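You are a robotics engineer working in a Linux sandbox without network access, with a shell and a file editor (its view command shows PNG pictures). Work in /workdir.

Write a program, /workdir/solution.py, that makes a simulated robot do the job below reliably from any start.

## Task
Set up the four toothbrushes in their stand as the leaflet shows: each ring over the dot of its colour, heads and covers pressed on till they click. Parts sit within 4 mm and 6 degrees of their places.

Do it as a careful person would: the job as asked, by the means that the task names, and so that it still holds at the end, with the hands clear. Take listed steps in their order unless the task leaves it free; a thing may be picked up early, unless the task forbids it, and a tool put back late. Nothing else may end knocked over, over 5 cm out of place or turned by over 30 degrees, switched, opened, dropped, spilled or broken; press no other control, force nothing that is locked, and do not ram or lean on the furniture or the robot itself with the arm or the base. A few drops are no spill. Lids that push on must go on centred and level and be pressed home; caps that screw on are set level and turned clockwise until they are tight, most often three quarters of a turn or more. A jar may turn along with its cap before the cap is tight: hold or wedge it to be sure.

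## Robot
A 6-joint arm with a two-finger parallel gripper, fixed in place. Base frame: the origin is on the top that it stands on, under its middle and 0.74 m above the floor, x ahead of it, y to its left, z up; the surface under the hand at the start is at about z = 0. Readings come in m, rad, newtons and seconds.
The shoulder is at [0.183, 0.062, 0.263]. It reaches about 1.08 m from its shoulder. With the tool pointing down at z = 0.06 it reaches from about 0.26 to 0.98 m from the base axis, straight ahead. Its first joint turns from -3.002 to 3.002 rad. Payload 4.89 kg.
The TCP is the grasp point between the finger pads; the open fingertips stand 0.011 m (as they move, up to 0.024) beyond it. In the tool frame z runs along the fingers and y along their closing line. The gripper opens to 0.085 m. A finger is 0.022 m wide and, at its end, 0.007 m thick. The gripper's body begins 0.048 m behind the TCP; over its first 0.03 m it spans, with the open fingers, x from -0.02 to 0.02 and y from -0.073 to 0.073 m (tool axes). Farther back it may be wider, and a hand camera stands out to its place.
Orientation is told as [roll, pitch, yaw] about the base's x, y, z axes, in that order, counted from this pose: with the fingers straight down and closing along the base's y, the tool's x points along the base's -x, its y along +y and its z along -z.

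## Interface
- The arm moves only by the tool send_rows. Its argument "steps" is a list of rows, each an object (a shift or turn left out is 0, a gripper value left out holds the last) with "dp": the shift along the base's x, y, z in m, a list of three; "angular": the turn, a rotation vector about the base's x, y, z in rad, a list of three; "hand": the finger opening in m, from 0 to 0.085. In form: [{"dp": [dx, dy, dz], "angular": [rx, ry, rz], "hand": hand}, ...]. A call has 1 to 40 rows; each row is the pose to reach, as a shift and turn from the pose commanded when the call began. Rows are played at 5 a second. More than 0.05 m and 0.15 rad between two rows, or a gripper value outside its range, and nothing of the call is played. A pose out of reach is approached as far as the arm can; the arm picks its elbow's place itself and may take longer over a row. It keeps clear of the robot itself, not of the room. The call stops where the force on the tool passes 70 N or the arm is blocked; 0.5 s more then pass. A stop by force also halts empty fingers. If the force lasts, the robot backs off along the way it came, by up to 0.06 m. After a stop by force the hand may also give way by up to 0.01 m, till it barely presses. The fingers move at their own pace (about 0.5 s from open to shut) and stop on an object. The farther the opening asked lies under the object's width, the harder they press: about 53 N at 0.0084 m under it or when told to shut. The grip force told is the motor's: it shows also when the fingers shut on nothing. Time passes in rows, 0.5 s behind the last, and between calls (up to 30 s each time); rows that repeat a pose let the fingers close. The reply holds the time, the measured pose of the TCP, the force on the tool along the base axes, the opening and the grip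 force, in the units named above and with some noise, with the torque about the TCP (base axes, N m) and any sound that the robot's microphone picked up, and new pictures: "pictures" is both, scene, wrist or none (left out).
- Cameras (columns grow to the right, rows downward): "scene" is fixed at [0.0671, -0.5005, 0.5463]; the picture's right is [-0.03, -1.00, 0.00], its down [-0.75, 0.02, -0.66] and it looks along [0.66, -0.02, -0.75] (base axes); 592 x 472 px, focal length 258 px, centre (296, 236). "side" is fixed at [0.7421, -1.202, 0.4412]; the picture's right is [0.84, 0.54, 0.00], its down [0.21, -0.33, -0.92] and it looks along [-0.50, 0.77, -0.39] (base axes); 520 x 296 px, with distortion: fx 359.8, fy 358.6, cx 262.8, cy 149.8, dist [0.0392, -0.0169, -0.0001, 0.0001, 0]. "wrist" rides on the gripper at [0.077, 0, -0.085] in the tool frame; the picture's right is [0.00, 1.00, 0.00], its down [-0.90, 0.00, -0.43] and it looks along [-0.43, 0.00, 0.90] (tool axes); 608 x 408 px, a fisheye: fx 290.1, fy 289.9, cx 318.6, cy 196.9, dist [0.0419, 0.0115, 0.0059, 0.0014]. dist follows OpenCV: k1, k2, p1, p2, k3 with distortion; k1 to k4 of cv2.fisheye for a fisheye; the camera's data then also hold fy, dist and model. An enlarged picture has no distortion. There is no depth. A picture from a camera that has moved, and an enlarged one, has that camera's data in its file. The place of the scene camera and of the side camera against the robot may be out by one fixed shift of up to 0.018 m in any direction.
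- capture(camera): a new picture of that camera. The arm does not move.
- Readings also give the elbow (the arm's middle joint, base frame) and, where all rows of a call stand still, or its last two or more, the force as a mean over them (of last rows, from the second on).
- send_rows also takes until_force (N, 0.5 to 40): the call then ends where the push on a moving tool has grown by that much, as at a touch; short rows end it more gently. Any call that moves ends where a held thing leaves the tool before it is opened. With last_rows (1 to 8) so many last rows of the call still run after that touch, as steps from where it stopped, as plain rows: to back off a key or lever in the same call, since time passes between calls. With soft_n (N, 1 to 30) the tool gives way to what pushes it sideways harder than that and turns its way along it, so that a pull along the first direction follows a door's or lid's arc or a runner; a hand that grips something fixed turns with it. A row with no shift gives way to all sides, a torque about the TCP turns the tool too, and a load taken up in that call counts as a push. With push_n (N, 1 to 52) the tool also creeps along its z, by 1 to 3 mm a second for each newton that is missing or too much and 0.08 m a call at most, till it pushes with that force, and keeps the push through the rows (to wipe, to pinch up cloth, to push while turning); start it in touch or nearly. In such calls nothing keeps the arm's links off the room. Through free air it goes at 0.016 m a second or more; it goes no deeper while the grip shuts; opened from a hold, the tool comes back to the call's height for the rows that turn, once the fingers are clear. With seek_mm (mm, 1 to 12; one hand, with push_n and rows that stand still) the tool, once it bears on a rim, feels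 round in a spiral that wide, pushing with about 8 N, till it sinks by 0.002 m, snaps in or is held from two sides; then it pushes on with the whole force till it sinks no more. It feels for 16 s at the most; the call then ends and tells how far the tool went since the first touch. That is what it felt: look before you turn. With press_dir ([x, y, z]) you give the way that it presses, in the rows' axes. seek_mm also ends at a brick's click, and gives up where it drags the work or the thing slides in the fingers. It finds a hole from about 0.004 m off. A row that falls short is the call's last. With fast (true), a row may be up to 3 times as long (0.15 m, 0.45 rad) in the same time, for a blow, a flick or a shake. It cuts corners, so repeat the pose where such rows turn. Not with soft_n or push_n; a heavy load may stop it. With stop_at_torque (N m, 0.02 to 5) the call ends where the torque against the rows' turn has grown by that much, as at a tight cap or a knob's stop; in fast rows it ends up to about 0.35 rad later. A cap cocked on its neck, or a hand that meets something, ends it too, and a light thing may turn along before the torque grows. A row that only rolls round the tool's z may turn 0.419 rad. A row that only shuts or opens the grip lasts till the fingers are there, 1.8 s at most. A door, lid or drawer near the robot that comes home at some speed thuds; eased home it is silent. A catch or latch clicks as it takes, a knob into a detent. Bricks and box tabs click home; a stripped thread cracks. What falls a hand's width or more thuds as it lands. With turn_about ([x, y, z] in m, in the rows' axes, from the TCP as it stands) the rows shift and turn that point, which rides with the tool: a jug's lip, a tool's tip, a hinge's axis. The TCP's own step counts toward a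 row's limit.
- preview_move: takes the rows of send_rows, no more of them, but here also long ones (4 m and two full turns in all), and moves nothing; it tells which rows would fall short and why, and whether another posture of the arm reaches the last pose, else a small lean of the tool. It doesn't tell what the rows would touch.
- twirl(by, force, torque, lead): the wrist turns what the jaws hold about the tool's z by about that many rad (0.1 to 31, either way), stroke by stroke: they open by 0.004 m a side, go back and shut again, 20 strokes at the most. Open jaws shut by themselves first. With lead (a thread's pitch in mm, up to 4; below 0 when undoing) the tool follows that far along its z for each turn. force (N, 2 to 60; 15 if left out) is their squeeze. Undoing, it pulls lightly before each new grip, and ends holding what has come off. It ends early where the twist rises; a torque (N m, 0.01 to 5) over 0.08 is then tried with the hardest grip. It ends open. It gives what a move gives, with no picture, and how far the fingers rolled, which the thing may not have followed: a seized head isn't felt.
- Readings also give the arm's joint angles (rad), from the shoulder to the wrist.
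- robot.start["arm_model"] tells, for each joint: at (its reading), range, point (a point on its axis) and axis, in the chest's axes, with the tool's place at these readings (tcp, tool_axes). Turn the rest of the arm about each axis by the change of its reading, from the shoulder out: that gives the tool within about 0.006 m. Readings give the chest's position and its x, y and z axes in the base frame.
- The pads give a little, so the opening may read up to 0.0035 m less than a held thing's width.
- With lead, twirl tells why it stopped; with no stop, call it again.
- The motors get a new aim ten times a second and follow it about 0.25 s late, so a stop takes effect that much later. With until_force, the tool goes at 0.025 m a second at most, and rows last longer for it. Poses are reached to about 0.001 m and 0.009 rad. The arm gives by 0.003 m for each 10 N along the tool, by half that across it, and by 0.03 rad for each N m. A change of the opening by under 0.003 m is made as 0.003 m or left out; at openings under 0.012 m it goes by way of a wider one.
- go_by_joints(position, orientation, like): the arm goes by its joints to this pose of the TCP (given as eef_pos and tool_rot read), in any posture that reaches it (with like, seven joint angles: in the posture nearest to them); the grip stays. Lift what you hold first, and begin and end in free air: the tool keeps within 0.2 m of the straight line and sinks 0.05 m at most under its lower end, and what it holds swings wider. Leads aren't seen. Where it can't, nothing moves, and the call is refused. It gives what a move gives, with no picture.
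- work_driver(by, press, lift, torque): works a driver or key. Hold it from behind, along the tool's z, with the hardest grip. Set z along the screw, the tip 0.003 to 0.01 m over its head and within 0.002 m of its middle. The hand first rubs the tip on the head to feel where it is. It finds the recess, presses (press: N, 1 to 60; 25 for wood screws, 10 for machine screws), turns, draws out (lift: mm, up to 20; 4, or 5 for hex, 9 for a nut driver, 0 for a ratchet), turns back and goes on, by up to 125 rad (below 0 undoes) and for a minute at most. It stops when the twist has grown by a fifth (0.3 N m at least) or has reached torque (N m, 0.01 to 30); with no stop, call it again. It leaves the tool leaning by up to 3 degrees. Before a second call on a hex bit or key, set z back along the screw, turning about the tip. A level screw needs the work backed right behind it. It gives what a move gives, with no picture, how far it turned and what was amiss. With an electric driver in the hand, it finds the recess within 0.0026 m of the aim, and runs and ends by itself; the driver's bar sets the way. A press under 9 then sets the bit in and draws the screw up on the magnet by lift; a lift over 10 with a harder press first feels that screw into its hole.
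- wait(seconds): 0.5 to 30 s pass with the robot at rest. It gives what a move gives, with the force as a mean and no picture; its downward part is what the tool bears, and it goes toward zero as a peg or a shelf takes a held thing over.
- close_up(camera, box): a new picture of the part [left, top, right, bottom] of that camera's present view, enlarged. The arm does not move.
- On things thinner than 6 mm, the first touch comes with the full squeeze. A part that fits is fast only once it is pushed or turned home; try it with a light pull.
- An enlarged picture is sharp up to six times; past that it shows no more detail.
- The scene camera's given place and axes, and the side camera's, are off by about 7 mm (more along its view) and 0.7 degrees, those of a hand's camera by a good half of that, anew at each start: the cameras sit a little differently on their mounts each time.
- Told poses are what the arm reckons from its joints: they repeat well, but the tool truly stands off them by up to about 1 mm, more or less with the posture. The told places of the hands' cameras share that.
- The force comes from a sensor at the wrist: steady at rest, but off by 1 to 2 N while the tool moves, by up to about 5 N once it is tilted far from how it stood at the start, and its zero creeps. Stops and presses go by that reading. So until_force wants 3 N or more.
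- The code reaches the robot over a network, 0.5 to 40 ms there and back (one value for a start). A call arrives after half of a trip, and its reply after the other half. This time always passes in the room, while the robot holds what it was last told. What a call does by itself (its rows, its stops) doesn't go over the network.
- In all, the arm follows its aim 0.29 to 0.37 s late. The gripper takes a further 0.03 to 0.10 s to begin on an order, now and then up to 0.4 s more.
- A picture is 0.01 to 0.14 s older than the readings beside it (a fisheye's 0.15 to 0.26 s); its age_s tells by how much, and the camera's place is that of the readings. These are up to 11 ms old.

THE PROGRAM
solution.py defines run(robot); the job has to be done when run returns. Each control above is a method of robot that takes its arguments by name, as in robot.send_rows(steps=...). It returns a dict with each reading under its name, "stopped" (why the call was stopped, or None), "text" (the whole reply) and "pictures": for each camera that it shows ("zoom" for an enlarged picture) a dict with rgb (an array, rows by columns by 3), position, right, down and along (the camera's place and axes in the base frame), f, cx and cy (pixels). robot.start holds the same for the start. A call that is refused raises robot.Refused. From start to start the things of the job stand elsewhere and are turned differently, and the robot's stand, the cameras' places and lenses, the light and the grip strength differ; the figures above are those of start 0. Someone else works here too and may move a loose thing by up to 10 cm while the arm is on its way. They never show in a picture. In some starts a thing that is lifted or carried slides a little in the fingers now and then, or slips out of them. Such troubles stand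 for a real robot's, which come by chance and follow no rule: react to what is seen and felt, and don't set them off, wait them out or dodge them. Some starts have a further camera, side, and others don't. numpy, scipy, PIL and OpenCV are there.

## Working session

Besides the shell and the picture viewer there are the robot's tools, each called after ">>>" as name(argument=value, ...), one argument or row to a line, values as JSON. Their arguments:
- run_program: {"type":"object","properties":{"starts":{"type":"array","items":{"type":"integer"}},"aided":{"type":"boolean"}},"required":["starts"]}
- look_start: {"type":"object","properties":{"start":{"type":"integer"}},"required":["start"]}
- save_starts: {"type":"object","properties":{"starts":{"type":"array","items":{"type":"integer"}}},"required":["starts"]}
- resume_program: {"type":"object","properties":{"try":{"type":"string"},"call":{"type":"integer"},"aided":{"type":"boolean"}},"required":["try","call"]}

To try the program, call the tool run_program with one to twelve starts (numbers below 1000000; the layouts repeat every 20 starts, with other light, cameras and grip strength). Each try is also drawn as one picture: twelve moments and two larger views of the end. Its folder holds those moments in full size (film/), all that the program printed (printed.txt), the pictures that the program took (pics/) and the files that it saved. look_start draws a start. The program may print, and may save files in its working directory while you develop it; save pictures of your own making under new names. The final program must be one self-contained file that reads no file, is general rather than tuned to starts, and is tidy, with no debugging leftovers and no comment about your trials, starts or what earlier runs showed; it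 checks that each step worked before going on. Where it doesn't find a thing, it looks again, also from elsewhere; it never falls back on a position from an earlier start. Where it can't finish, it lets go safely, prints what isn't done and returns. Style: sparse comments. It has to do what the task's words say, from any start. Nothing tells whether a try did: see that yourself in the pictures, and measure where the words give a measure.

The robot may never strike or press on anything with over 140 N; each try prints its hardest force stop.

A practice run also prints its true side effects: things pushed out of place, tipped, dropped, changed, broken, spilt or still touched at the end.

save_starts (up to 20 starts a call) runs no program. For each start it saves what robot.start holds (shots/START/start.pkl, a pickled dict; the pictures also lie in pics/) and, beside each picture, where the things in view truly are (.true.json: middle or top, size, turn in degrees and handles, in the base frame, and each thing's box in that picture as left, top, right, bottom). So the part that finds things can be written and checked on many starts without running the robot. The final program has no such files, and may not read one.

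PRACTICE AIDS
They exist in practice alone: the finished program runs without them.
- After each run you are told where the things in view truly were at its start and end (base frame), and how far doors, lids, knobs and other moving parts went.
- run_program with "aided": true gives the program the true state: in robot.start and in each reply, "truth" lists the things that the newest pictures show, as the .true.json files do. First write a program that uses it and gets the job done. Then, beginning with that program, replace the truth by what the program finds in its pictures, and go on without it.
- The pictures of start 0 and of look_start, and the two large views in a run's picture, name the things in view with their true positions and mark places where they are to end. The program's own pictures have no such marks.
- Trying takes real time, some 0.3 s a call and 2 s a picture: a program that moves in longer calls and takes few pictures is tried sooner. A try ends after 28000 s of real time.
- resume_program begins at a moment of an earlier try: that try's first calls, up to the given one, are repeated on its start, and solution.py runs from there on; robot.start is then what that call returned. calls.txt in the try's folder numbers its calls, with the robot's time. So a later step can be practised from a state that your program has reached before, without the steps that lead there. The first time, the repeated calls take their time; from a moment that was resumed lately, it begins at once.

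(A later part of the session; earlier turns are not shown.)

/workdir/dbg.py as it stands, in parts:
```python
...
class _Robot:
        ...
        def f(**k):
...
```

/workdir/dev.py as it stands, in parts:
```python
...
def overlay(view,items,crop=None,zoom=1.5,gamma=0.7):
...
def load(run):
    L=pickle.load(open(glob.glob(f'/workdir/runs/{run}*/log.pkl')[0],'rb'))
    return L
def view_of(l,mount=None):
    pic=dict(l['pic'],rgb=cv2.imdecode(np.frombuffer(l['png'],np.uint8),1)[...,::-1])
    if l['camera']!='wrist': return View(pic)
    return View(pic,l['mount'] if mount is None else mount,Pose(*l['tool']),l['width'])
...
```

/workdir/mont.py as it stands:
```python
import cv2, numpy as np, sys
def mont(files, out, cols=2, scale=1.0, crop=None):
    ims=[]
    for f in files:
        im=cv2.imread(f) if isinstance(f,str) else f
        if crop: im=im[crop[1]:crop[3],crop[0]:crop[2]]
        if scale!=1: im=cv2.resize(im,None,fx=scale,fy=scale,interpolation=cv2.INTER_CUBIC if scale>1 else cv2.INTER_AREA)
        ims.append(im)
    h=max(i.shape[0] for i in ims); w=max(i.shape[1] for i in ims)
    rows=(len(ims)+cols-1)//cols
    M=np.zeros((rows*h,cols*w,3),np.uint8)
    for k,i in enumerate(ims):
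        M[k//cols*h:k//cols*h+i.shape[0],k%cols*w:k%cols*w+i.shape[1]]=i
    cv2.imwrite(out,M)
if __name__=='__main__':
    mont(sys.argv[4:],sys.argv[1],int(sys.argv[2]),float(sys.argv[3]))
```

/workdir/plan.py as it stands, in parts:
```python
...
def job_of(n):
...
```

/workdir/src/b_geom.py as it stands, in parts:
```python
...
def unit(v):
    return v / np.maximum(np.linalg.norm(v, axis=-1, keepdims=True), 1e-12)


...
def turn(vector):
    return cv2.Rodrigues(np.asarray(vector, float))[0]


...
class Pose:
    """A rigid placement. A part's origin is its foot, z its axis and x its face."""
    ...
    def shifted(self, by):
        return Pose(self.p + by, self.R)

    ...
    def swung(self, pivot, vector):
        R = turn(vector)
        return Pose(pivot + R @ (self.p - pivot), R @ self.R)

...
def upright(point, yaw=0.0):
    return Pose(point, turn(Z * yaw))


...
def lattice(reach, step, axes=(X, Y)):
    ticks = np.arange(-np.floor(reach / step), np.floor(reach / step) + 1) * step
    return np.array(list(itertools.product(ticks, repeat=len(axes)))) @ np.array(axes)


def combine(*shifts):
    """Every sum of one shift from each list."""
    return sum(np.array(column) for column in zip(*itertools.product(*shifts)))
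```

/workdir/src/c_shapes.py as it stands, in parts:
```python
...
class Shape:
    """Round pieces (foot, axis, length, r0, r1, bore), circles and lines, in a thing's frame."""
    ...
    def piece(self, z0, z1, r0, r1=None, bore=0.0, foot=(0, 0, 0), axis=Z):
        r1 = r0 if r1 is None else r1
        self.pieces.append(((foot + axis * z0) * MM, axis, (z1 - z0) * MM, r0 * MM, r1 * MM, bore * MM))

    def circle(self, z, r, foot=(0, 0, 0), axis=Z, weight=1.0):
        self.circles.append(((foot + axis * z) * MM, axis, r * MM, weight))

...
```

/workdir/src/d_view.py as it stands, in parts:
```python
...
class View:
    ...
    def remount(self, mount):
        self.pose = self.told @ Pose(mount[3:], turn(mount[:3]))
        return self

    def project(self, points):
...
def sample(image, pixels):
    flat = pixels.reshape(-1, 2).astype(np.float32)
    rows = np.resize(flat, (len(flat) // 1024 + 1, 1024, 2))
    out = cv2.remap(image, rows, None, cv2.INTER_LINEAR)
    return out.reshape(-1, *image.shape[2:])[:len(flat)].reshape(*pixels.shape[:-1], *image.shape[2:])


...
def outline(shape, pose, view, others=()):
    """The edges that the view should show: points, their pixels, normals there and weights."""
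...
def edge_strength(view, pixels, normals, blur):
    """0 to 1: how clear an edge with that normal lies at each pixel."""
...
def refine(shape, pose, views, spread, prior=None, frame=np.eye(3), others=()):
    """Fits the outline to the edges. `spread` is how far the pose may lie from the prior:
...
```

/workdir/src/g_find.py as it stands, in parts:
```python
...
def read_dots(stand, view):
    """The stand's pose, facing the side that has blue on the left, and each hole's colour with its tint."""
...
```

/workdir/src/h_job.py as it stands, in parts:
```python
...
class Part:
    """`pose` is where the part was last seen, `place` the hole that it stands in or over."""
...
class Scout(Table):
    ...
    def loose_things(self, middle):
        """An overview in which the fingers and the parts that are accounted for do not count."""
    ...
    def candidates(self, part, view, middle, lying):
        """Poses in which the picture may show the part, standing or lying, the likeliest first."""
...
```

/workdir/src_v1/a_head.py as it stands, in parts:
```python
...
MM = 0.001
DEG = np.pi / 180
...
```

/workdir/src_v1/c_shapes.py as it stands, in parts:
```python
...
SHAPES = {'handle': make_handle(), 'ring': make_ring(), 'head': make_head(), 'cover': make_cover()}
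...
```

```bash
        return straight and np.linalg.norm(part.pose.p - self.home(part, part.place).p) < 3.5 * MM

    # the whole

    def choose(self, name, place):
        colour = list(self.dots)[place]
        free = [part for part in self.parts if part.name == name and part.place is None and part.colour in (None, colour)]
        return self.member(name, place) or min(free, key=lambda part: (
            part.missing, not (part.lost or part.lying), np.linalg.norm(part.pose.p - self.stand.p)))

    def fit_on(self, part, place):
        if part.lost:
            self.search_for(part, place)
        if part.lying:
            self.stand_up(part)
        self.pick(part, self.home(part, place))
        if part.fast:
            self.twist(-np.mean(self.misturns(place)))
        else:
            if part.place is None or part.name == 'ring':
                self.put(part, place)
            if (not part.kind.faced or self.face(part)) and part.kind.clicks:
                self.press(part)
        self.release()
        if part.name != 'handle':
            self.check_handle(place)
        self.confirm(part)

    def let_go(self, trouble):
        """Leaves the hand empty and high."""
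        part = self.held
        if part and isinstance(trouble, Dropped):
            part.pose, part.lost, self.held = self.arm.tool @ self.in_hand, True, None
            self.arm.grip(part.kind.opening)
        elif part and part.place is not None:
            self.release()
        self.go_up()
        self.review()
        if self.held:
            self.park()

    def install(self, name, place):
        """Works on one part of one brush till it sits right. Returns what is still wrong, if anything."""
        trouble = None
        for _ in range(7):
            try:
                if trouble:
                    self.let_go(trouble)
                trouble, part = None, self.choose(name, place)
                if not self.sits_right(part):
                    self.fit_on(part, place)
                if self.sits_right(part):
                    return None
            except Trouble as error:
                trouble = error
        if trouble:
            with suppress(Trouble):
                self.let_go(trouble)
        return trouble or 'it does not sit right'

    def work(self):
        self.survey()
        for name in KINDS:
            for place in range(len(HOLES)):
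                wrong = self.install(name, place)
                if wrong:
                    print(name, place, wrong)
                    return
        self.go_up()


def run(robot):
    Job(robot).work()
E
cat > e3.py <<'E'
from ed import *
sub('h_job.py',"part.missing, not (part.lost","not (part.lost")
sub('b_geom.py','''    @property
    def tilt''','''    @property
    def heading(self):
        """The direction in which z leans."""
        return np.arctan2(self.R[1, 2], self.R[0, 2])

    @property
    def tilt''')
between('d_view.py','def search','def nearest_edges','''def search(shape, poses, shifts, views, blur, others=()):
    """The pose and shift whose outline lies best on the pictures' edges, and its score."""
    best = (poses[0], 0.0)
    for pose in poses:
        scores = np.zeros(len(shifts))
        for view in views:
            points, _, normals, weights = outline(shape, pose, view, others)
            if len(points) >= 12:
                sigma = max(1.0, blur * view.scale(pose.at(shape.length / 2)))
                clarity, _ = edge_strength(view, view.project(points + shifts[:, None]), normals, sigma)
                scores += clarity @ weights / weights.sum() / len(views)
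        if scores.max() > best[1]:
            best = (pose.shifted(shifts[scores.argmax()]), scores.max())
    return best


''')
sub('g_find.py',"lattice(reach, step), view,","lattice(reach, step), [view],")
sub('g_find.py',"lattice(reach, 2 * MM), view,","lattice(reach, 2 * MM), [view],")
sub('g_find.py','def see_button','''def best_spin(shape, pose, views, swing):
    """A head's pose, spun within the swing to where its bristles fit best."""
    if shape is not SHAPES['head']:
        return pose
    poses = [pose.spun(a) for a in lattice(swing, 4 * DEG, [(1,)])[:, 0]]
    return search(shape, poses, lattice(MM, 0.5 * MM, pose.R.T[:2]), views, 0.3 * MM)[0]


def fit_lying(shape, guess, views, others):
    """Fits a lying part to two views, either end first. Returns the pose and the share that fits."""
    rough, half, fits = STEM if shape is SHAPES['head'] else shape, shape.length / 2, []
    for start in (guess, guess.swung(guess.at(half), Z * np.pi)):
        along = start.R[:, 2]
        shifts = combine(lattice(0.3 * shape.length + 0.004, 1.5 * MM, [along]), lattice(0.012, MM, [np.cross(Z, along)]))
        pose, _ = search(rough, [start.swung(start.at(half), Z * a) for a in np.arange(-10, 11, 1.25) * DEG],
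                         shifts, views[:1], 0.7 * MM, others)
        ray = unit(views[0].pose.p - pose.at(half))
        pitch = unit(np.cross(ray, pose.R[:, 2]))
        shifts = combine(np.arange(-8, 30)[:, None] * MM * ray, lattice(6 * MM, MM, [pose.R[:, 2]]))
        pose, _ = search(rough, [pose.swung(pose.at(half), pitch * a) for a in np.arange(-30, 31, 1.5) * DEG],
                         shifts, views, 0.6 * MM, others)
        for model in (rough, shape):
            spread = (0.01, 0.01, 0.01, 0.1, 0.1, 1e-4 if model is rough else 0.1)
            pose, share = refine(model, best_spin(model, pose, views, np.pi), views, spread, frame=pose.R, others=others)
        fits.append((pose, share))
    return max(fits, key=lambda fit: fit[1])


def see_button''')
sub('g_find.py','def ring_blobs','''def ring_colour(pose, view, dots):
    points = outline(SHAPES['ring'], pose, view)[0]
    middle = pose.at(SHAPES['ring'].length / 2)
    radial = points - middle - ((points - middle) @ pose.R[:, 2:]) * pose.R[:, 2]
    seen = unit(np.median(tint(view.colours(points - radial + unit(radial) * 7.6 * MM)), axis=0))
    return max(dots, key=lambda name: seen @ unit(dots[name]))


def ring_blobs''')
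sub('g_find.py',"np.exp(-(across / 0.25) ** 2) * seen","np.exp(-(across / 0.25) ** 2) * seen\n    alike *= sample(view.heed, view.project(places))")
sub('f_arm.py','''    def reaches(self''','''    def within_reach(self, point):
        return 0.2 < np.linalg.norm((point - self.pivots[0])[:2]) < 1.05

    def reaches(self''')
E
python3 e3.py && python3 - <<'E'
s=open('/workdir/dbg.py').read()
s=s.replace("{**SHAPES,'stand':STAND,'tray':TRAY}","{**SHAPES,'stand':STAND,'tray':TRAY,'stem':STEM}").replace("if name in t['name']]; extra","if name.replace('stem','head') in t['name']]; extra")
s=s.replace("""for _n,_f in list(vars(Job).items()):
    if callable(_f) and _n not in (""","""for _n,_f in [*vars(Scout).items(),*vars(Job).items()]:
    if callable(_f) and _n not in ('hull','misturns','links_clear','parking','hover','sits_right','go_up','loose_things',""")
s=s.replace("    if isinstance(x,float)","    if isinstance(x,list): return [_brief(y) for y in x]\n    if isinstance(x,float)")
open('/workdir/dbg.py','w').write(s)
s=open('/workdir/dev.py').read().replace("'tray':TRAY}","'tray':TRAY,'stem':STEM}"); open('/workdir/dev.py','w').write(s)
s=open('/workdir/plan.py').read()
i=s.index("    for k,x in"); k=s.index("if __name__")
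s=s[:i]+'''    trays=[]
    for k,x in (('handle',0.038),('head',-0.038)):
        f=upright(np.mean([t['centre'] for t in get(k)],0)*(1,1,0),(get(k)[0]['yaw']-90)*DEG); trays.append(f.shifted(f.R[:,0]*x))
    j.furnish(*trays)
    for r in j.parts[-4:]:
        p=np.array(get(r.colour)[0]['centre']); r.pose,r.lost=upright([*p[:2],j.floor(p)],j.trays[0].yaw),False
    return j
'''+s[k:]
open('/workdir/plan.py','w').write(s)
E
python3 plan.py 0 1 5 6 9 13
```

```text
0 H0:180/0/0 r7,99 H1:180/0/0 r8,8 H2:180/0/0 r7,7 H3:180/0/3 r28,8 r0:180/0/0 r36,4 r1:135/0/6 r14,4 r2:180/0/0 r11,4 r3:180/0/6 r5,4 h0:180/0/0 r7,24 h1:180/0/0 r7,7 h2:180/0/0 r7,7 h3:180/0/0 r14,7 c0:-135/0/0 r16,13 c1:-135/0/0 r16,16 c2:150/0/-6 r11,14 c3:180/-12/0 r99,18
1 H0:180/0/0 r7,99 H1:180/0/0 r8,7 H2:180/0/0 r7,8 H3:135/12/-1 r34,20 r0:180/0/0 r14,4 r1:135/12/0 r10,4 r2:180/0/0 r11,4 r3:180/0/0 r18,4 h0:180/0/0 r7,24 h1:180/0/0 r7,7 h2:180/0/0 r7,7 h3:180/0/0 r14,7 c0:-135/0/0 r16,13 c1:-135/0/0 r16,16 c2:-135/0/0 r16,16 c3:180/-12/0 r99,18
5 H0:180/0/0 r7,99 H1:180/0/0 r8,7 H2:180/0/0 r7,8 H3:150/22/-2 r34,16 r0:165/12/0 r19,4 r1:120/12/0 r12,4 r2:180/0/0 r11,4 r3:180/0/0 r28,4 h0:180/0/0 r7,24 h1:180/0/0 r7,7 h2:180/0/0 r7,7 h3:180/0/0 r14,7 c0:-135/0/0 r16,13 c1:-135/0/0 r16,16 c2:-135/0/0 r16,16 c3:180/0/0 r99,13
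6 H0:180/0/0 r7,99 H1:180/0/0 r8,7 H2:150/0/3 r9,9 H3:150/22/-2 r34,16 r0:180/0/0 r16,4 r1:150/22/-3 r8,4 r2:180/0/0 r11,4 r3:150/0/6 r13,4 h0:180/0/0 r7,24 h1:180/0/0 r7,7 h2:180/0/0 r7,7 h3:180/0/0 r14,7 c0:-135/0/0 r16,13 c1:-135/0/0 r16,16 c2:-135/0/0 r16,16 c3:180/0/0 r99,13
9 H0:180/0/0 r7,99 H1:180/0/0 r8,7 H2:180/0/0 r7,8 H3:180/12/-1 r28,8 r0:180/0/0 r14,4 r1:150/12/0 r9,4 r2:180/0/0 r11,4 r3:180/0/0 r34,4 h0:180/0/0 r7,24 h1:180/0/0 r7,7 h2:180/0/0 r7,7 h3:180/0/0 r14,7 c0:-135/0/0 r16,13 c1:-135/0/0 r16,16 c2:-135/0/0 r16,16 c3:180/0/0 r99,13
13 H0:180/0/0 r7,99 H1:180/0/0 r8,8 H2:180/0/0 r7,7 H3:150/22/-2 r34,16 r0:180/0/0 r24,4 r1:120/12/0 r11,4 r2:180/0/0 r11,4 r3:180/0/0 r31,4 h0:180/0/0 r7,24 h1:180/0/0 r7,7 h2:180/0/0 r7,7 h3:180/0/0 r14,7 c0:-135/0/0 r16,13 c1:-135/0/0 r16,16 c2:-135/0/0 r16,16 c3:180/-12/0 r99,18
```

```bash
cd /workdir && cat > t5.py <<'E'
from plan import *
import re,ast
def part_of(t):
    name=next((n for n in ('handle','ring','head','cover') if n in t['name']),None)
    if not name: return None
    p=Part(name,None,t['name'].split()[0] if name=='ring' else None); c=np.array(t['centre'])
    R=turn(Z*(t['yaw']-90)*DEG)
    if 45<t['tilt']<135: R=R@turn(Y*np.pi/2)
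    p.pose=Pose(c-R[:,2]*p.shape.length/2,R); return p
def setup(run,n,i):
    L=load(run); l=L[i]; j=job_of(n); v=view_of(l)
    j.parts=[p for p in map(part_of,l['truth']) if p]
    j.dots=read_dots(j.stand,view_of(L[0]).remount(l['mount']))[1]
    j.overview=lambda *a: v
    return L,j
if __name__=='__main__':
  for n in map(int,sys.argv[1:]):
    run=f'020_start{n}'; lost=[ast.literal_eval(x.split('LOST ')[1]) for x in open(f'runs/{run}/trace.txt') if 'LOST' in x]
    drops=[np.array(re.findall(r'-?[\d.]+',x.split('[')[1]),float)/1000 for x in open(f'runs/{run}/trace.txt') if 'DROP' in x]
    seen=[]
    for k,(T,at) in enumerate(zip(lost,drops)):
        t=[t for t in T if all(np.linalg.norm(np.array(t['centre'])-s)>0.01 for s in seen)]
        if not t: continue
        t=t[0]; c=np.array(t['centre']); seen.append(c)
        L,j=setup(run,n,15+4*k); part=min(j.parts,key=lambda p:np.linalg.norm(p.middle-c)); part.lost=True
        at[2]=0; v=j.loose_things(at); print(n,k,part,'tilt',t['tilt'],'from drop',(c-at)*1000)
        for lying in (False,True):
            t0=time.time(); C=j.candidates(part,v,at,lying); sh=STEM if part.name=='head' else part.shape
            print('   ','lying' if lying else 'stand','%.1fs'%(time.time()-t0),[('%.0f'%(np.linalg.norm(p.at(sh.length/2)-c)*1000),'%.2f'%refine(sh,p,[v],[1e-4]*6)[1]) for p in C])
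E
(python3 t5.py 1 2 > /tmp/a.txt 2>&1 &) ; python3 t5.py 3 6; sleep 5; cat /tmp/a.txt
```

```text
3 0 cover tilt 90 from drop [-62.5  21.7  13. ]
    stand 1.2s []
    lying 7.3s [('2', '0.33'), ('2', '0.33')]
3 1 head tilt 0 from drop [ 0.3 -0.3 33. ]
    stand 0.4s [('1', '0.72'), ('94', '0.42'), ('91', '0.38'), ('95', '0.36'), ('127', '0.21')]
    lying 3.0s [('86', '0.43'), ('106', '0.41'), ('100', '0.39'), ('97', '0.31'), ('86', '0.27')]
3 2 green ring tilt 0 from drop [-2.7 16.   4. ]
    stand 0.1s [('1', '0.57')]
    lying 0.2s [('7', '0.47')]
3 3 handle tilt 0 from drop [-0.4 -1.7 74. ]
    stand 1.6s [('1', '0.48'), ('53', '0.23')]
    lying 7.0s [('90', '0.25'), ('120', '0.22'), ('93', '0.22')]
3 4 cover tilt 0 from drop [-0.7 -0.7 47. ]
    stand 1.0s []
    lying 6.9s [('133', '0.26'), ('116', '0.23'), ('89', '0.21')]
3 5 head tilt 0 from drop [ 1.1 -0.7 37. ]
    stand 0.3s [('1', '0.64'), ('88', '0.27'), ('86', '0.23')]
    lying 3.0s [('66', '0.47'), ('70', '0.42'), ('115', '0.40'), ('120', '0.32'), ('33', '0.30'), ('94', '0.24')]
3 6 cover tilt 0 from drop [ 0.  -0.9 43. ]
    stand 1.1s [('1', '0.27'), ('132', '0.21')]
    lying 6.8s [('123', '0.26')]
6 0 cover tilt 90 from drop [261.7 -64.1  13. ]
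    stand 1.1s []
    lying 6.8s [('303', '0.31'), ('404', '0.26')]
6 1 head tilt 0 from drop [ 0.2 -0.4 33. ]
    stand 0.3s [('64', '0.37'), ('81', '0.32'), ('5', '0.33'), ('140', '0.31'), ('135', '0.25')]
    lying 2.7s [('132', '0.47'), ('86', '0.43'), ('38', '0.39'), ('144', '0.35'), ('141', '0.30'), ('143', '0.30')]
6 2 green ring tilt 0 from drop [-0.5 -0.7  4. ]
    stand 0.2s [('0', '0.80')]
    lying 0.2s [('7', '0.36')]
6 3 handle tilt 90 from drop [-220.5   44.5   14. ]
    stand 1.6s [('207', '0.27'), ('208', '0.26'), ('264', '0.22')]
    lying 7.0s [('181', '0.29'), ('280', '0.28'), ('244', '0.26'), ('208', '0.24')]
6 4 cover tilt 0 from drop [-0.8 -0.2 47. ]
    stand 1.1s [('1', '0.23')]
    lying 7.1s [('56', '0.24'), ('38', '0.23'), ('66', '0.23'), ('73', '0.21'), ('127', '0.20')]
6 5 head tilt 0 from drop [ 0.4 -0.3 37. ]
    stand 0.3s [('4', '0.28'), ('156', '0.29')]
    lying 2.9s [('101', '0.35'), ('37', '0.36'), ('48', '0.34'), ('79', '0.30'), ('120', '0.23'), ('89', '0.22')]
6 6 cover tilt 0 from drop [-1.3 -0.6 43. ]
    stand 1.0s [('1', '0.33')]
    lying 6.8s [('112', '0.26'), ('45', '0.22'), ('34', '0.22')]
1 0 cover tilt 90 from drop [ 37.9 -11.6  13. ]
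    stand 1.2s [('46', '0.15'), ('97', '0.21')]
    lying 7.3s [('3', '0.33'), ('155', '0.25'), ('44', '0.21'), ('97', '0.20')]
1 1 head tilt 0 from drop [-0.2  0.2 69. ]
    stand 0.3s [('2', '0.61'), ('43', '0.45'), ('91', '0.37'), ('32', '0.35'), ('111', '0.30')]
    lying 2.9s [('44', '0.41'), ('37', '0.39'), ('37', '0.39'), ('114', '0.29'), ('76', '0.28'), ('47', '0.25')]
1 2 green ring tilt 0 from drop [ 0.9 -1.1  4. ]
    stand 0.1s [('2', '0.51')]
    lying 0.2s [('8', '0.28')]
1 3 handle tilt 0 from drop [ 0.  0. 74.]
    stand 1.8s [('1', '0.35'), ('128', '0.23')]
    lying 6.9s [('53', '0.21')]
1 4 cover tilt 90 from drop [50.9  6.4 13. ]
    stand 1.0s [('47', '0.21')]
    lying 6.6s [('2', '0.30'), ('100', '0.25'), ('72', '0.21')]
1 5 head tilt 0 from drop [ 0.4  0.9 69. ]
    stand 0.3s [('3', '0.76'), ('51', '0.45'), ('58', '0.34'), ('90', '0.31'), ('115', '0.24'), ('118', '0.23')]
    lying 2.9s [('76', '0.43'), ('48', '0.41'), ('76', '0.38'), ('67', '0.36'), ('81', '0.34'), ('49', '0.33')]
1 6 cover tilt 0 from drop [-0.3  0.4 47. ]
    stand 1.1s [('6', '0.20'), ('64', '0.20')]
    lying 6.8s [('97', '0.29'), ('133', '0.27'), ('64', '0.24'), ('74', '0.21'), ('100', '0.20')]
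2 0 cover tilt 0 from drop [ 0.2 -0.3 43. ]
    stand 1.0s [('2', '0.24')]
    lying 6.8s []
2 1 head tilt 0 from drop [ 1.7 -0.1 33. ]
    stand 0.3s [('1', '0.55'), ('100', '0.26'), ('30', '0.25'), ('147', '0.22'), ('75', '0.22'), ('142', '0.22')]
    lying 2.7s [('39', '0.50'), ('112', '0.45'), ('103', '0.41'), ('37', '0.36'), ('37', '0.29'), ('148', '0.22')]
2 2 green ring tilt 180 from drop [26.5 -6.4  4. ]
    stand 0.1s [('1', '0.65')]
    lying 0.2s [('5', '0.27')]
2 3 handle tilt 0 from drop [-0.4  0.9 74. ]
    stand 1.4s [('1', '0.47'), ('50', '0.25')]
    lying 6.9s [('102', '0.26'), ('84', '0.26'), ('62', '0.23')]
2 4 cover tilt 0 from drop [-0.3  0.1 43. ]
    stand 1.1s []
    lying 7.1s [('133', '0.22'), ('117', '0.21')]
2 5 head tilt 0 from drop [ 0.9 -0.5 33. ]
    stand 0.3s [('2', '0.37'), ('63', '0.31'), ('77', '0.27'), ('129', '0.24')]
    lying 2.7s [('130', '0.48'), ('132', '0.43'), ('129', '0.36'), ('74', '0.36'), ('36', '0.32'), ('36', '0.32')]
2 6 cover tilt 0 from drop [ 0.8  0.3 47. ]
    stand 1.1s [('2', '0.21')]
    lying 7.0s [('100', '0.26'), ('46', '0.22'), ('76', '0.21'), ('107', '0.20')]
```

```bash
cd /workdir && cat > t6.py <<'E'
from t5 import *
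import dev
R0=dev.refine
def spy(*a,**k):
    o=R0(*a,**k); print('      ',o[0].at(a[0].length/2)*1000,'head %.1f tilt %.1f share %.3f'%(o[0].heading/DEG,o[0].tilt/DEG,o[1])); return o
dev.refine=spy
ims=[]
for n,ids,name,c,h in ((1,(16,17),'cover',(0.338,-0.511,0.013),-17),(1,(32,33),'cover',(0.334,-0.401,0.013),7),(3,(16,17),'cover',(0.321,-0.406,0.013),-25),(6,(16,17),'cover',(0.643,-0.522,0.013),None),(6,(28,29),'handle',(0.125,-0.667,0.014),None)):
    L=load(f'020_start{n}'); V=[view_of(L[i]) for i in ids]; sh=SHAPES[name]
    flat=Pose((-sh.length/2,0,sh.radius),turn(Y*np.pi/2))
    g,_=search(sh,[upright(np.array(c)*(1,1,0),y*DEG)@flat for y in range(0,180,3)],lattice(0.004,0.002),V,0.0015)
    t=time.time(); print(n,name,c); p,s=fit_lying(sh,g.shifted((0.003,-0.002,0)),V,()); print(time.time()-t)
    ims+=[overlay(v,[(sh,p)],zoom=0.7) for v in V]
mont(ims,'v/a.png',4)
E
python3 t6.py
```

```text
1 cover (0.338, -0.511, 0.013)
       [ 334.77 -510.01   10.63] head 163.5 tilt 91.1 share 0.406
       [ 334.78 -510.01   10.61] head 163.5 tilt 91.1 share 0.407
       [ 337.69 -510.88   10.68] head -16.7 tilt 90.1 share 0.472
       [ 337.68 -510.88   10.66] head -16.7 tilt 90.1 share 0.480
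2.460578680038452
1 cover (0.334, -0.401, 0.013)
       [ 333.33 -400.95   10.68] head 7.3 tilt 89.8 share 0.418
       [ 333.33 -400.95   10.68] head 7.3 tilt 89.8 share 0.420
       [ 330.5  -401.28   10.81] head -172.7 tilt 90.0 share 0.430
       [ 330.5  -401.28   10.81] head -172.7 tilt 90.0 share 0.428
2.7446181774139404
3 cover (0.321, -0.406, 0.013)
       [ 321.38 -405.27   14.34] head 155.3 tilt 93.3 share 0.389
       [ 321.51 -405.3    14.71] head 155.3 tilt 92.6 share 0.408
       [ 323.07 -406.22   10.64] head -24.8 tilt 88.4 share 0.441
       [ 323.07 -406.22   10.65] head -24.8 tilt 88.4 share 0.442
2.8361704349517822
6 cover (0.643, -0.522, 0.013)
       [ 644.55 -521.34   13.59] head 55.3 tilt 92.4 share 0.369
       [ 644.54 -521.33   13.64] head 55.3 tilt 92.4 share 0.373
       [ 643.08 -523.47   12.54] head -125.0 tilt 89.3 share 0.449
       [ 643.06 -523.46   12.57] head -124.9 tilt 89.4 share 0.449
2.6774494647979736
6 handle (0.125, -0.667, 0.014)
       [ 125.99 -667.37   13.42] head 83.3 tilt 90.0 share 0.698
       [ 126.   -667.37   13.44] head 83.3 tilt 90.0 share 0.698
       [ 119.38 -701.15   10.61] head -99.0 tilt 92.0 share 0.332
       [ 120.03 -700.55   11.24] head -98.9 tilt 91.8 share 0.351
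3.0602500438690186
```

View /workdir/v/a.png

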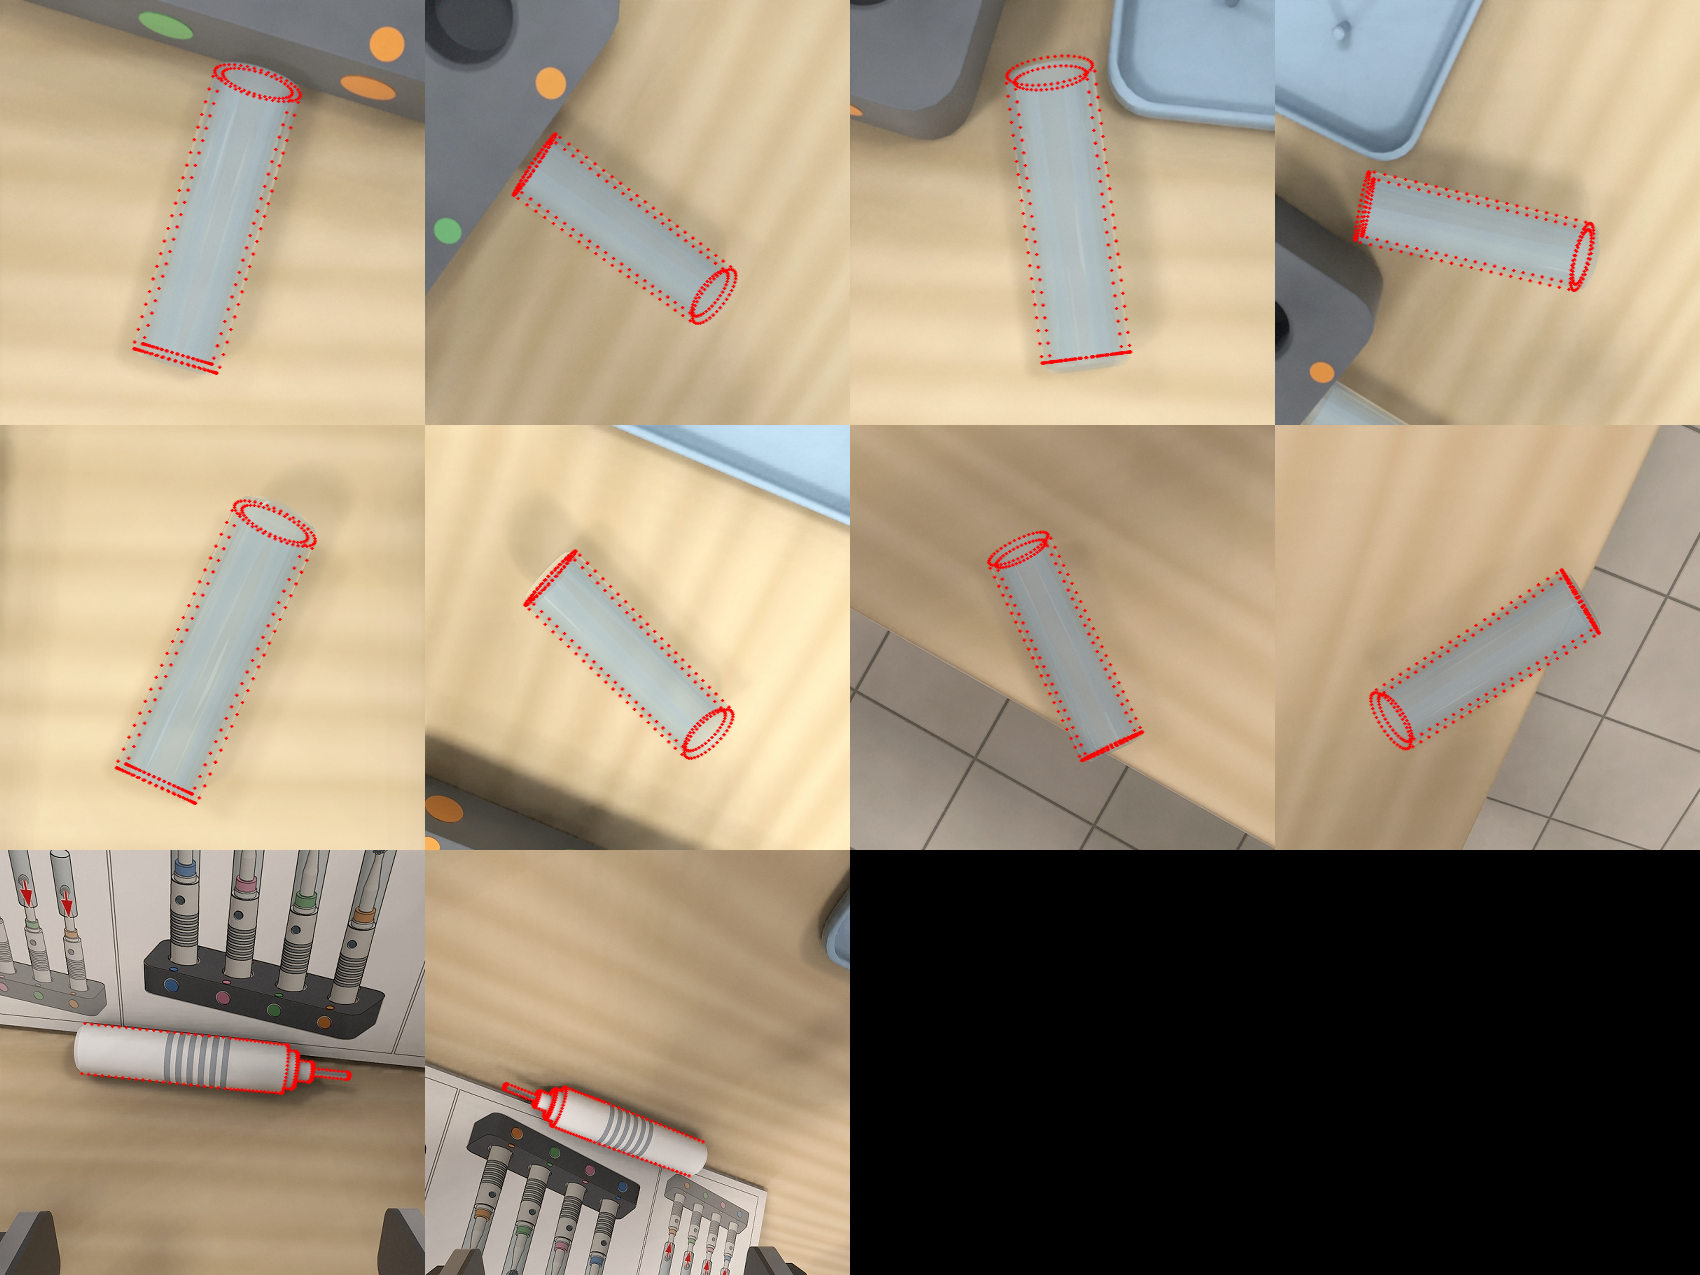

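```bash
cd /workdir && cat > t7.py <<'E'
from t5 import *
ims=[]
for n,ids,c,h in ((1,(16,17),(0.338,-0.511,0.013),-17),(3,(16,17),(0.321,-0.406,0.013),-25)):
    L=load(f'020_start{n}'); V=[view_of(L[i]) for i in ids]; sh=SHAPES['cover']
    p=upright(c,h*DEG)@Pose((-0.043,0,0),turn(Y*np.pi/2))
    for v in V:
        # rectify: plane through the axis facing the eye
        ray=unit(v.pose.p-p.at(0.043)); a=p.R[:,2]; s=unit(np.cross(a,ray))
        U,W=np.meshgrid(np.arange(-10,100,0.0625)*MM,np.arange(-17,17,0.0625)*MM)
        im=sample(v.rgb,v.project(p.p+U[...,None]*a+W[...,None]*s)).astype(np.float32)
        lo,hi=np.percentile(im[:,150:],(1,99)); im=np.clip((im-lo)/(hi-lo)*255,0,255).astype(np.uint8)[...,::-1].copy()
        for r in (-13,-10.6,10.6,13): cv2.line(im,(800,int((r+17)*16)),(830,int((r+17)*16)),(0,0,255),1)
        for z in (0,82.4,84.5,86): cv2.line(im,(int((z+10)*16),0),(int((z+10)*16),30),(0,0,255),1)
        ims.append(im); print(np.degrees(np.arccos(ray@a)))
cv2.imwrite('v/a.png',np.vstack(ims)[:,:]) 
E
python3 t7.py
```

```text
81.63792246705559
103.4264376050131
82.55776913514465
105.17972134365857
```

View /workdir/v/a.png

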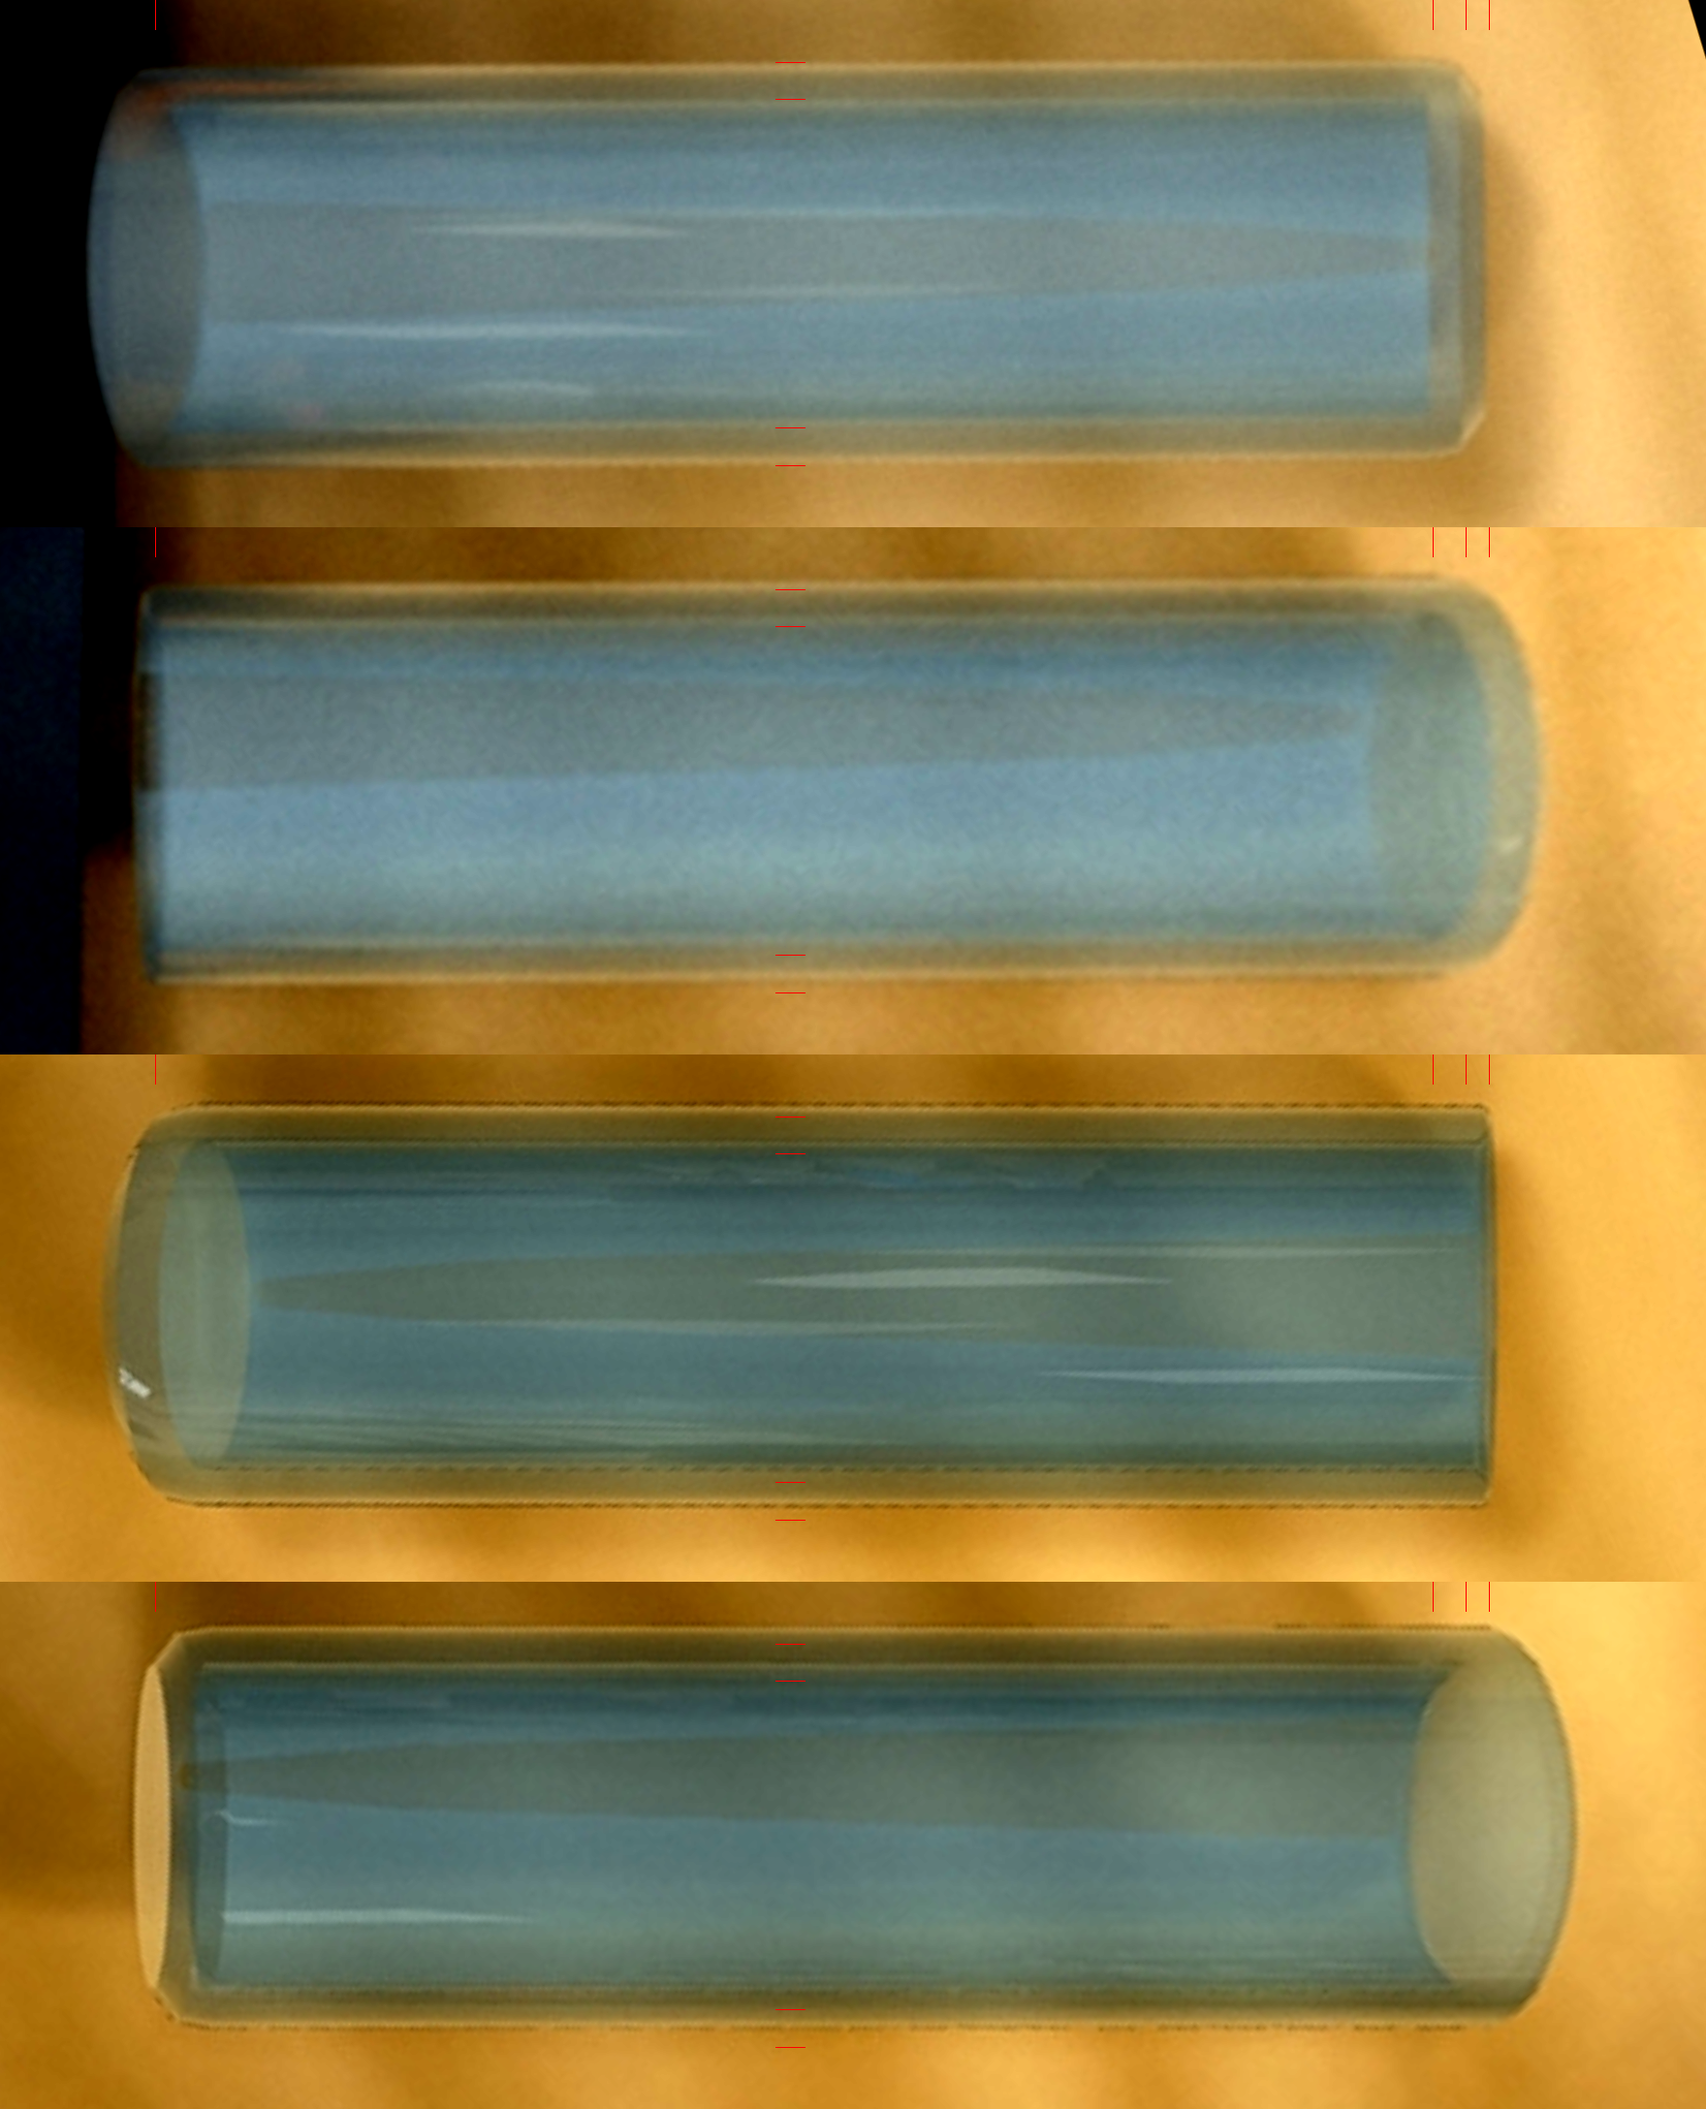

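```bash
cd /workdir && cat > t8.py <<'E'
from t5 import *
import dev
def cover(ro=12.7,ri=10.5,zi=82.3,zc=84.5,zt=86,rt=11.2,w=(1,1,1,0.5,1)):
    s=Shape(86,13,clear=True); s.piece(0,zc,ro); s.piece(0,zi,ri)
    for (z,r),k in zip(((0,ro),(0,ri),(zi,ri),(zc,ro),(zt,rt)),w):
        if k: s.circle(z,r,weight=k)
    return s
D=[]
for n,ids,c,h in ((1,(16,17),(0.338,-0.511,0.0127),-17),(1,(32,33),(0.334,-0.401,0.0127),7),(3,(16,17),(0.321,-0.406,0.0127),155),(6,(16,17),(0.643,-0.522,0.0127),55)):
    L=load(f'020_start{n}'); D.append(([view_of(L[i]) for i in ids],upright(c,h*DEG)@Pose((-0.043,0,0),turn(Y*np.pi/2))))
S=[]
for n in (1,2,3,6):
    for l in load(f'020_start{n}'):
        for nm,p,R,q in l['fits']:
            if nm=='cover': S.append((view_of(l),Pose(p,R)))
if __name__=='__main__':
  for kw in ({},dict(ro=12.6,ri=10.4),dict(ro=12.8,ri=10.6),dict(zi=82),dict(zi=82.6),dict(zt=86.4),dict(zt=85.6),dict(rt=10.8),dict(rt=11.6),dict(w=(1,1,1,0,1)),dict(w=(2,2,2,0.5,2))):
    sh=cover(**kw); out=[]
    for V,g in D:
        r=[]
        for st in (g,g.swung(g.at(0.043),Z*np.pi)):
            p,_=search(sh,[st.swung(st.at(0.043),Z*a*DEG) for a in (-1,-.5,0,.5,1)],combine(lattice(0.004,0.0005,[st.R[:,2]]),lattice(0.002,0.0005,[np.cross(Z,st.R[:,2])])),V,0.0003)
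            p,q=refine(sh,p,V,(0.01,0.01,0.01,0.1,0.1,1e-4),frame=p.R); r.append('%.2f(z%.1f)'%(q,p.at(0.043)[2]*1000))
        out.append('/'.join(r))
    print(kw,*out,'standing',np.mean([refine(sh,p,[v],(0.01,0.01,1e-4,0.003,0.003,1e-4))[1] for v,p in S]).round(3))
  print(np.mean([refine(SHAPES['cover'],p,[v],(0.01,0.01,1e-4,0.003,0.003,1e-4))[1] for v,p in S]))
E
python3 t8.py
```

```text
{} 0.41(z12.3)/0.40(z12.2) 0.37(z12.0)/0.37(z10.7) 0.42(z11.4)/0.37(z11.3) 0.46(z12.3)/0.41(z12.1) standing 0.456
{'ro': 12.6, 'ri': 10.4} 0.43(z12.7)/0.40(z12.5) 0.44(z12.4)/0.38(z12.7) 0.44(z11.5)/0.38(z11.4) 0.50(z13.2)/0.45(z13.1) standing 0.404
{'ro': 12.8, 'ri': 10.6} 0.44(z11.4)/0.40(z11.7) 0.39(z11.5)/0.34(z10.9) 0.41(z11.2)/0.38(z11.2) 0.46(z13.0)/0.40(z13.1) standing 0.561
{'zi': 82} 0.40(z12.2)/0.38(z12.3) 0.32(z12.1)/0.31(z11.9) 0.42(z11.4)/0.40(z11.3) 0.42(z12.4)/0.41(z12.2) standing 0.455
{'zi': 82.6} 0.45(z12.3)/0.41(z12.0) 0.35(z11.9)/0.37(z10.7) 0.43(z10.8)/0.39(z11.3) 0.47(z12.2)/0.40(z12.3) standing 0.493
{'zt': 86.4} 0.39(z12.2)/0.40(z12.2) 0.33(z12.2)/0.31(z11.9) 0.45(z11.0)/0.41(z10.9) 0.44(z12.0)/0.42(z12.2) standing 0.489
{'zt': 85.6} 0.40(z12.2)/0.36(z12.2) 0.37(z11.9)/0.39(z10.7) 0.37(z12.0)/0.34(z12.4) 0.41(z12.6)/0.39(z12.1) standing 0.469
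{'rt': 10.8} 0.43(z12.3)/0.40(z12.2) 0.37(z12.0)/0.38(z10.6) 0.42(z11.5)/0.41(z11.2) 0.46(z12.5)/0.41(z12.3) standing 0.469
{'rt': 11.6} 0.42(z12.3)/0.39(z12.2) 0.36(z11.9)/0.36(z10.7) 0.42(z11.2)/0.38(z11.3) 0.46(z12.2)/0.40(z12.2) standing 0.496
{'w': (1, 1, 1, 0, 1)} 0.42(z12.2)/0.41(z12.2) 0.37(z12.0)/0.33(z11.3) 0.43(z11.3)/0.41(z11.2) 0.46(z12.2)/0.43(z12.1) standing 0.463
{'w': (2, 2, 2, 0.5, 2)} 0.37(z12.2)/0.36(z12.3) 0.34(z12.0)/0.32(z10.7) 0.38(z11.4)/0.34(z11.3) 0.42(z13.4)/0.37(z13.8) standing 0.432
0.7378308765774686
```

```bash
cd /workdir && cat > t9.py <<'E'
from t8 import *
ims=[]
for V,g in D:
    sh=cover(13,10.6,w=(0,0,0,0,0))
    p,_=search(sh,[g.swung(g.at(0.043),Z*a*DEG) for a in (-1,-.5,0,.5,1)],lattice(0.002,0.0003,[np.cross(Z,g.R[:,2])]),V,0.0003)
    row=[]
    for zs in (np.arange(-4,9,0.25),np.arange(77,90,0.25)):
        M=[]
        for r in np.arange(9,14.1,0.25):
            s=Shape(86,13,clear=True); s.circle(0,r); sc=0
            for v in V:
                pts,_,nn,w=outline(s,p.shifted(p.R[:,2]*zs.mean()*MM),v)
                px=v.project(pts+((zs-zs.mean())*MM)[:,None,None]*p.R[:,2])
                sc=sc+edge_strength(v,px,nn,1.3)[0].mean(1)/2
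            M.append(sc)
        M=np.array(M); im=cv2.applyColorMap(np.clip(M/0.6*255,0,255).astype(np.uint8),cv2.COLORMAP_JET); row.append(cv2.resize(im,None,fx=14,fy=14,interpolation=cv2.INTER_NEAREST)); row.append(np.zeros((row[-1].shape[0],20,3),np.uint8))
    ims.append(np.hstack(row)); ims.append(np.zeros((10,ims[-1].shape[1],3),np.uint8))
cv2.imwrite('v/a.png',np.vstack(ims))
E
python3 t9.py
```

```text
(no output)
```

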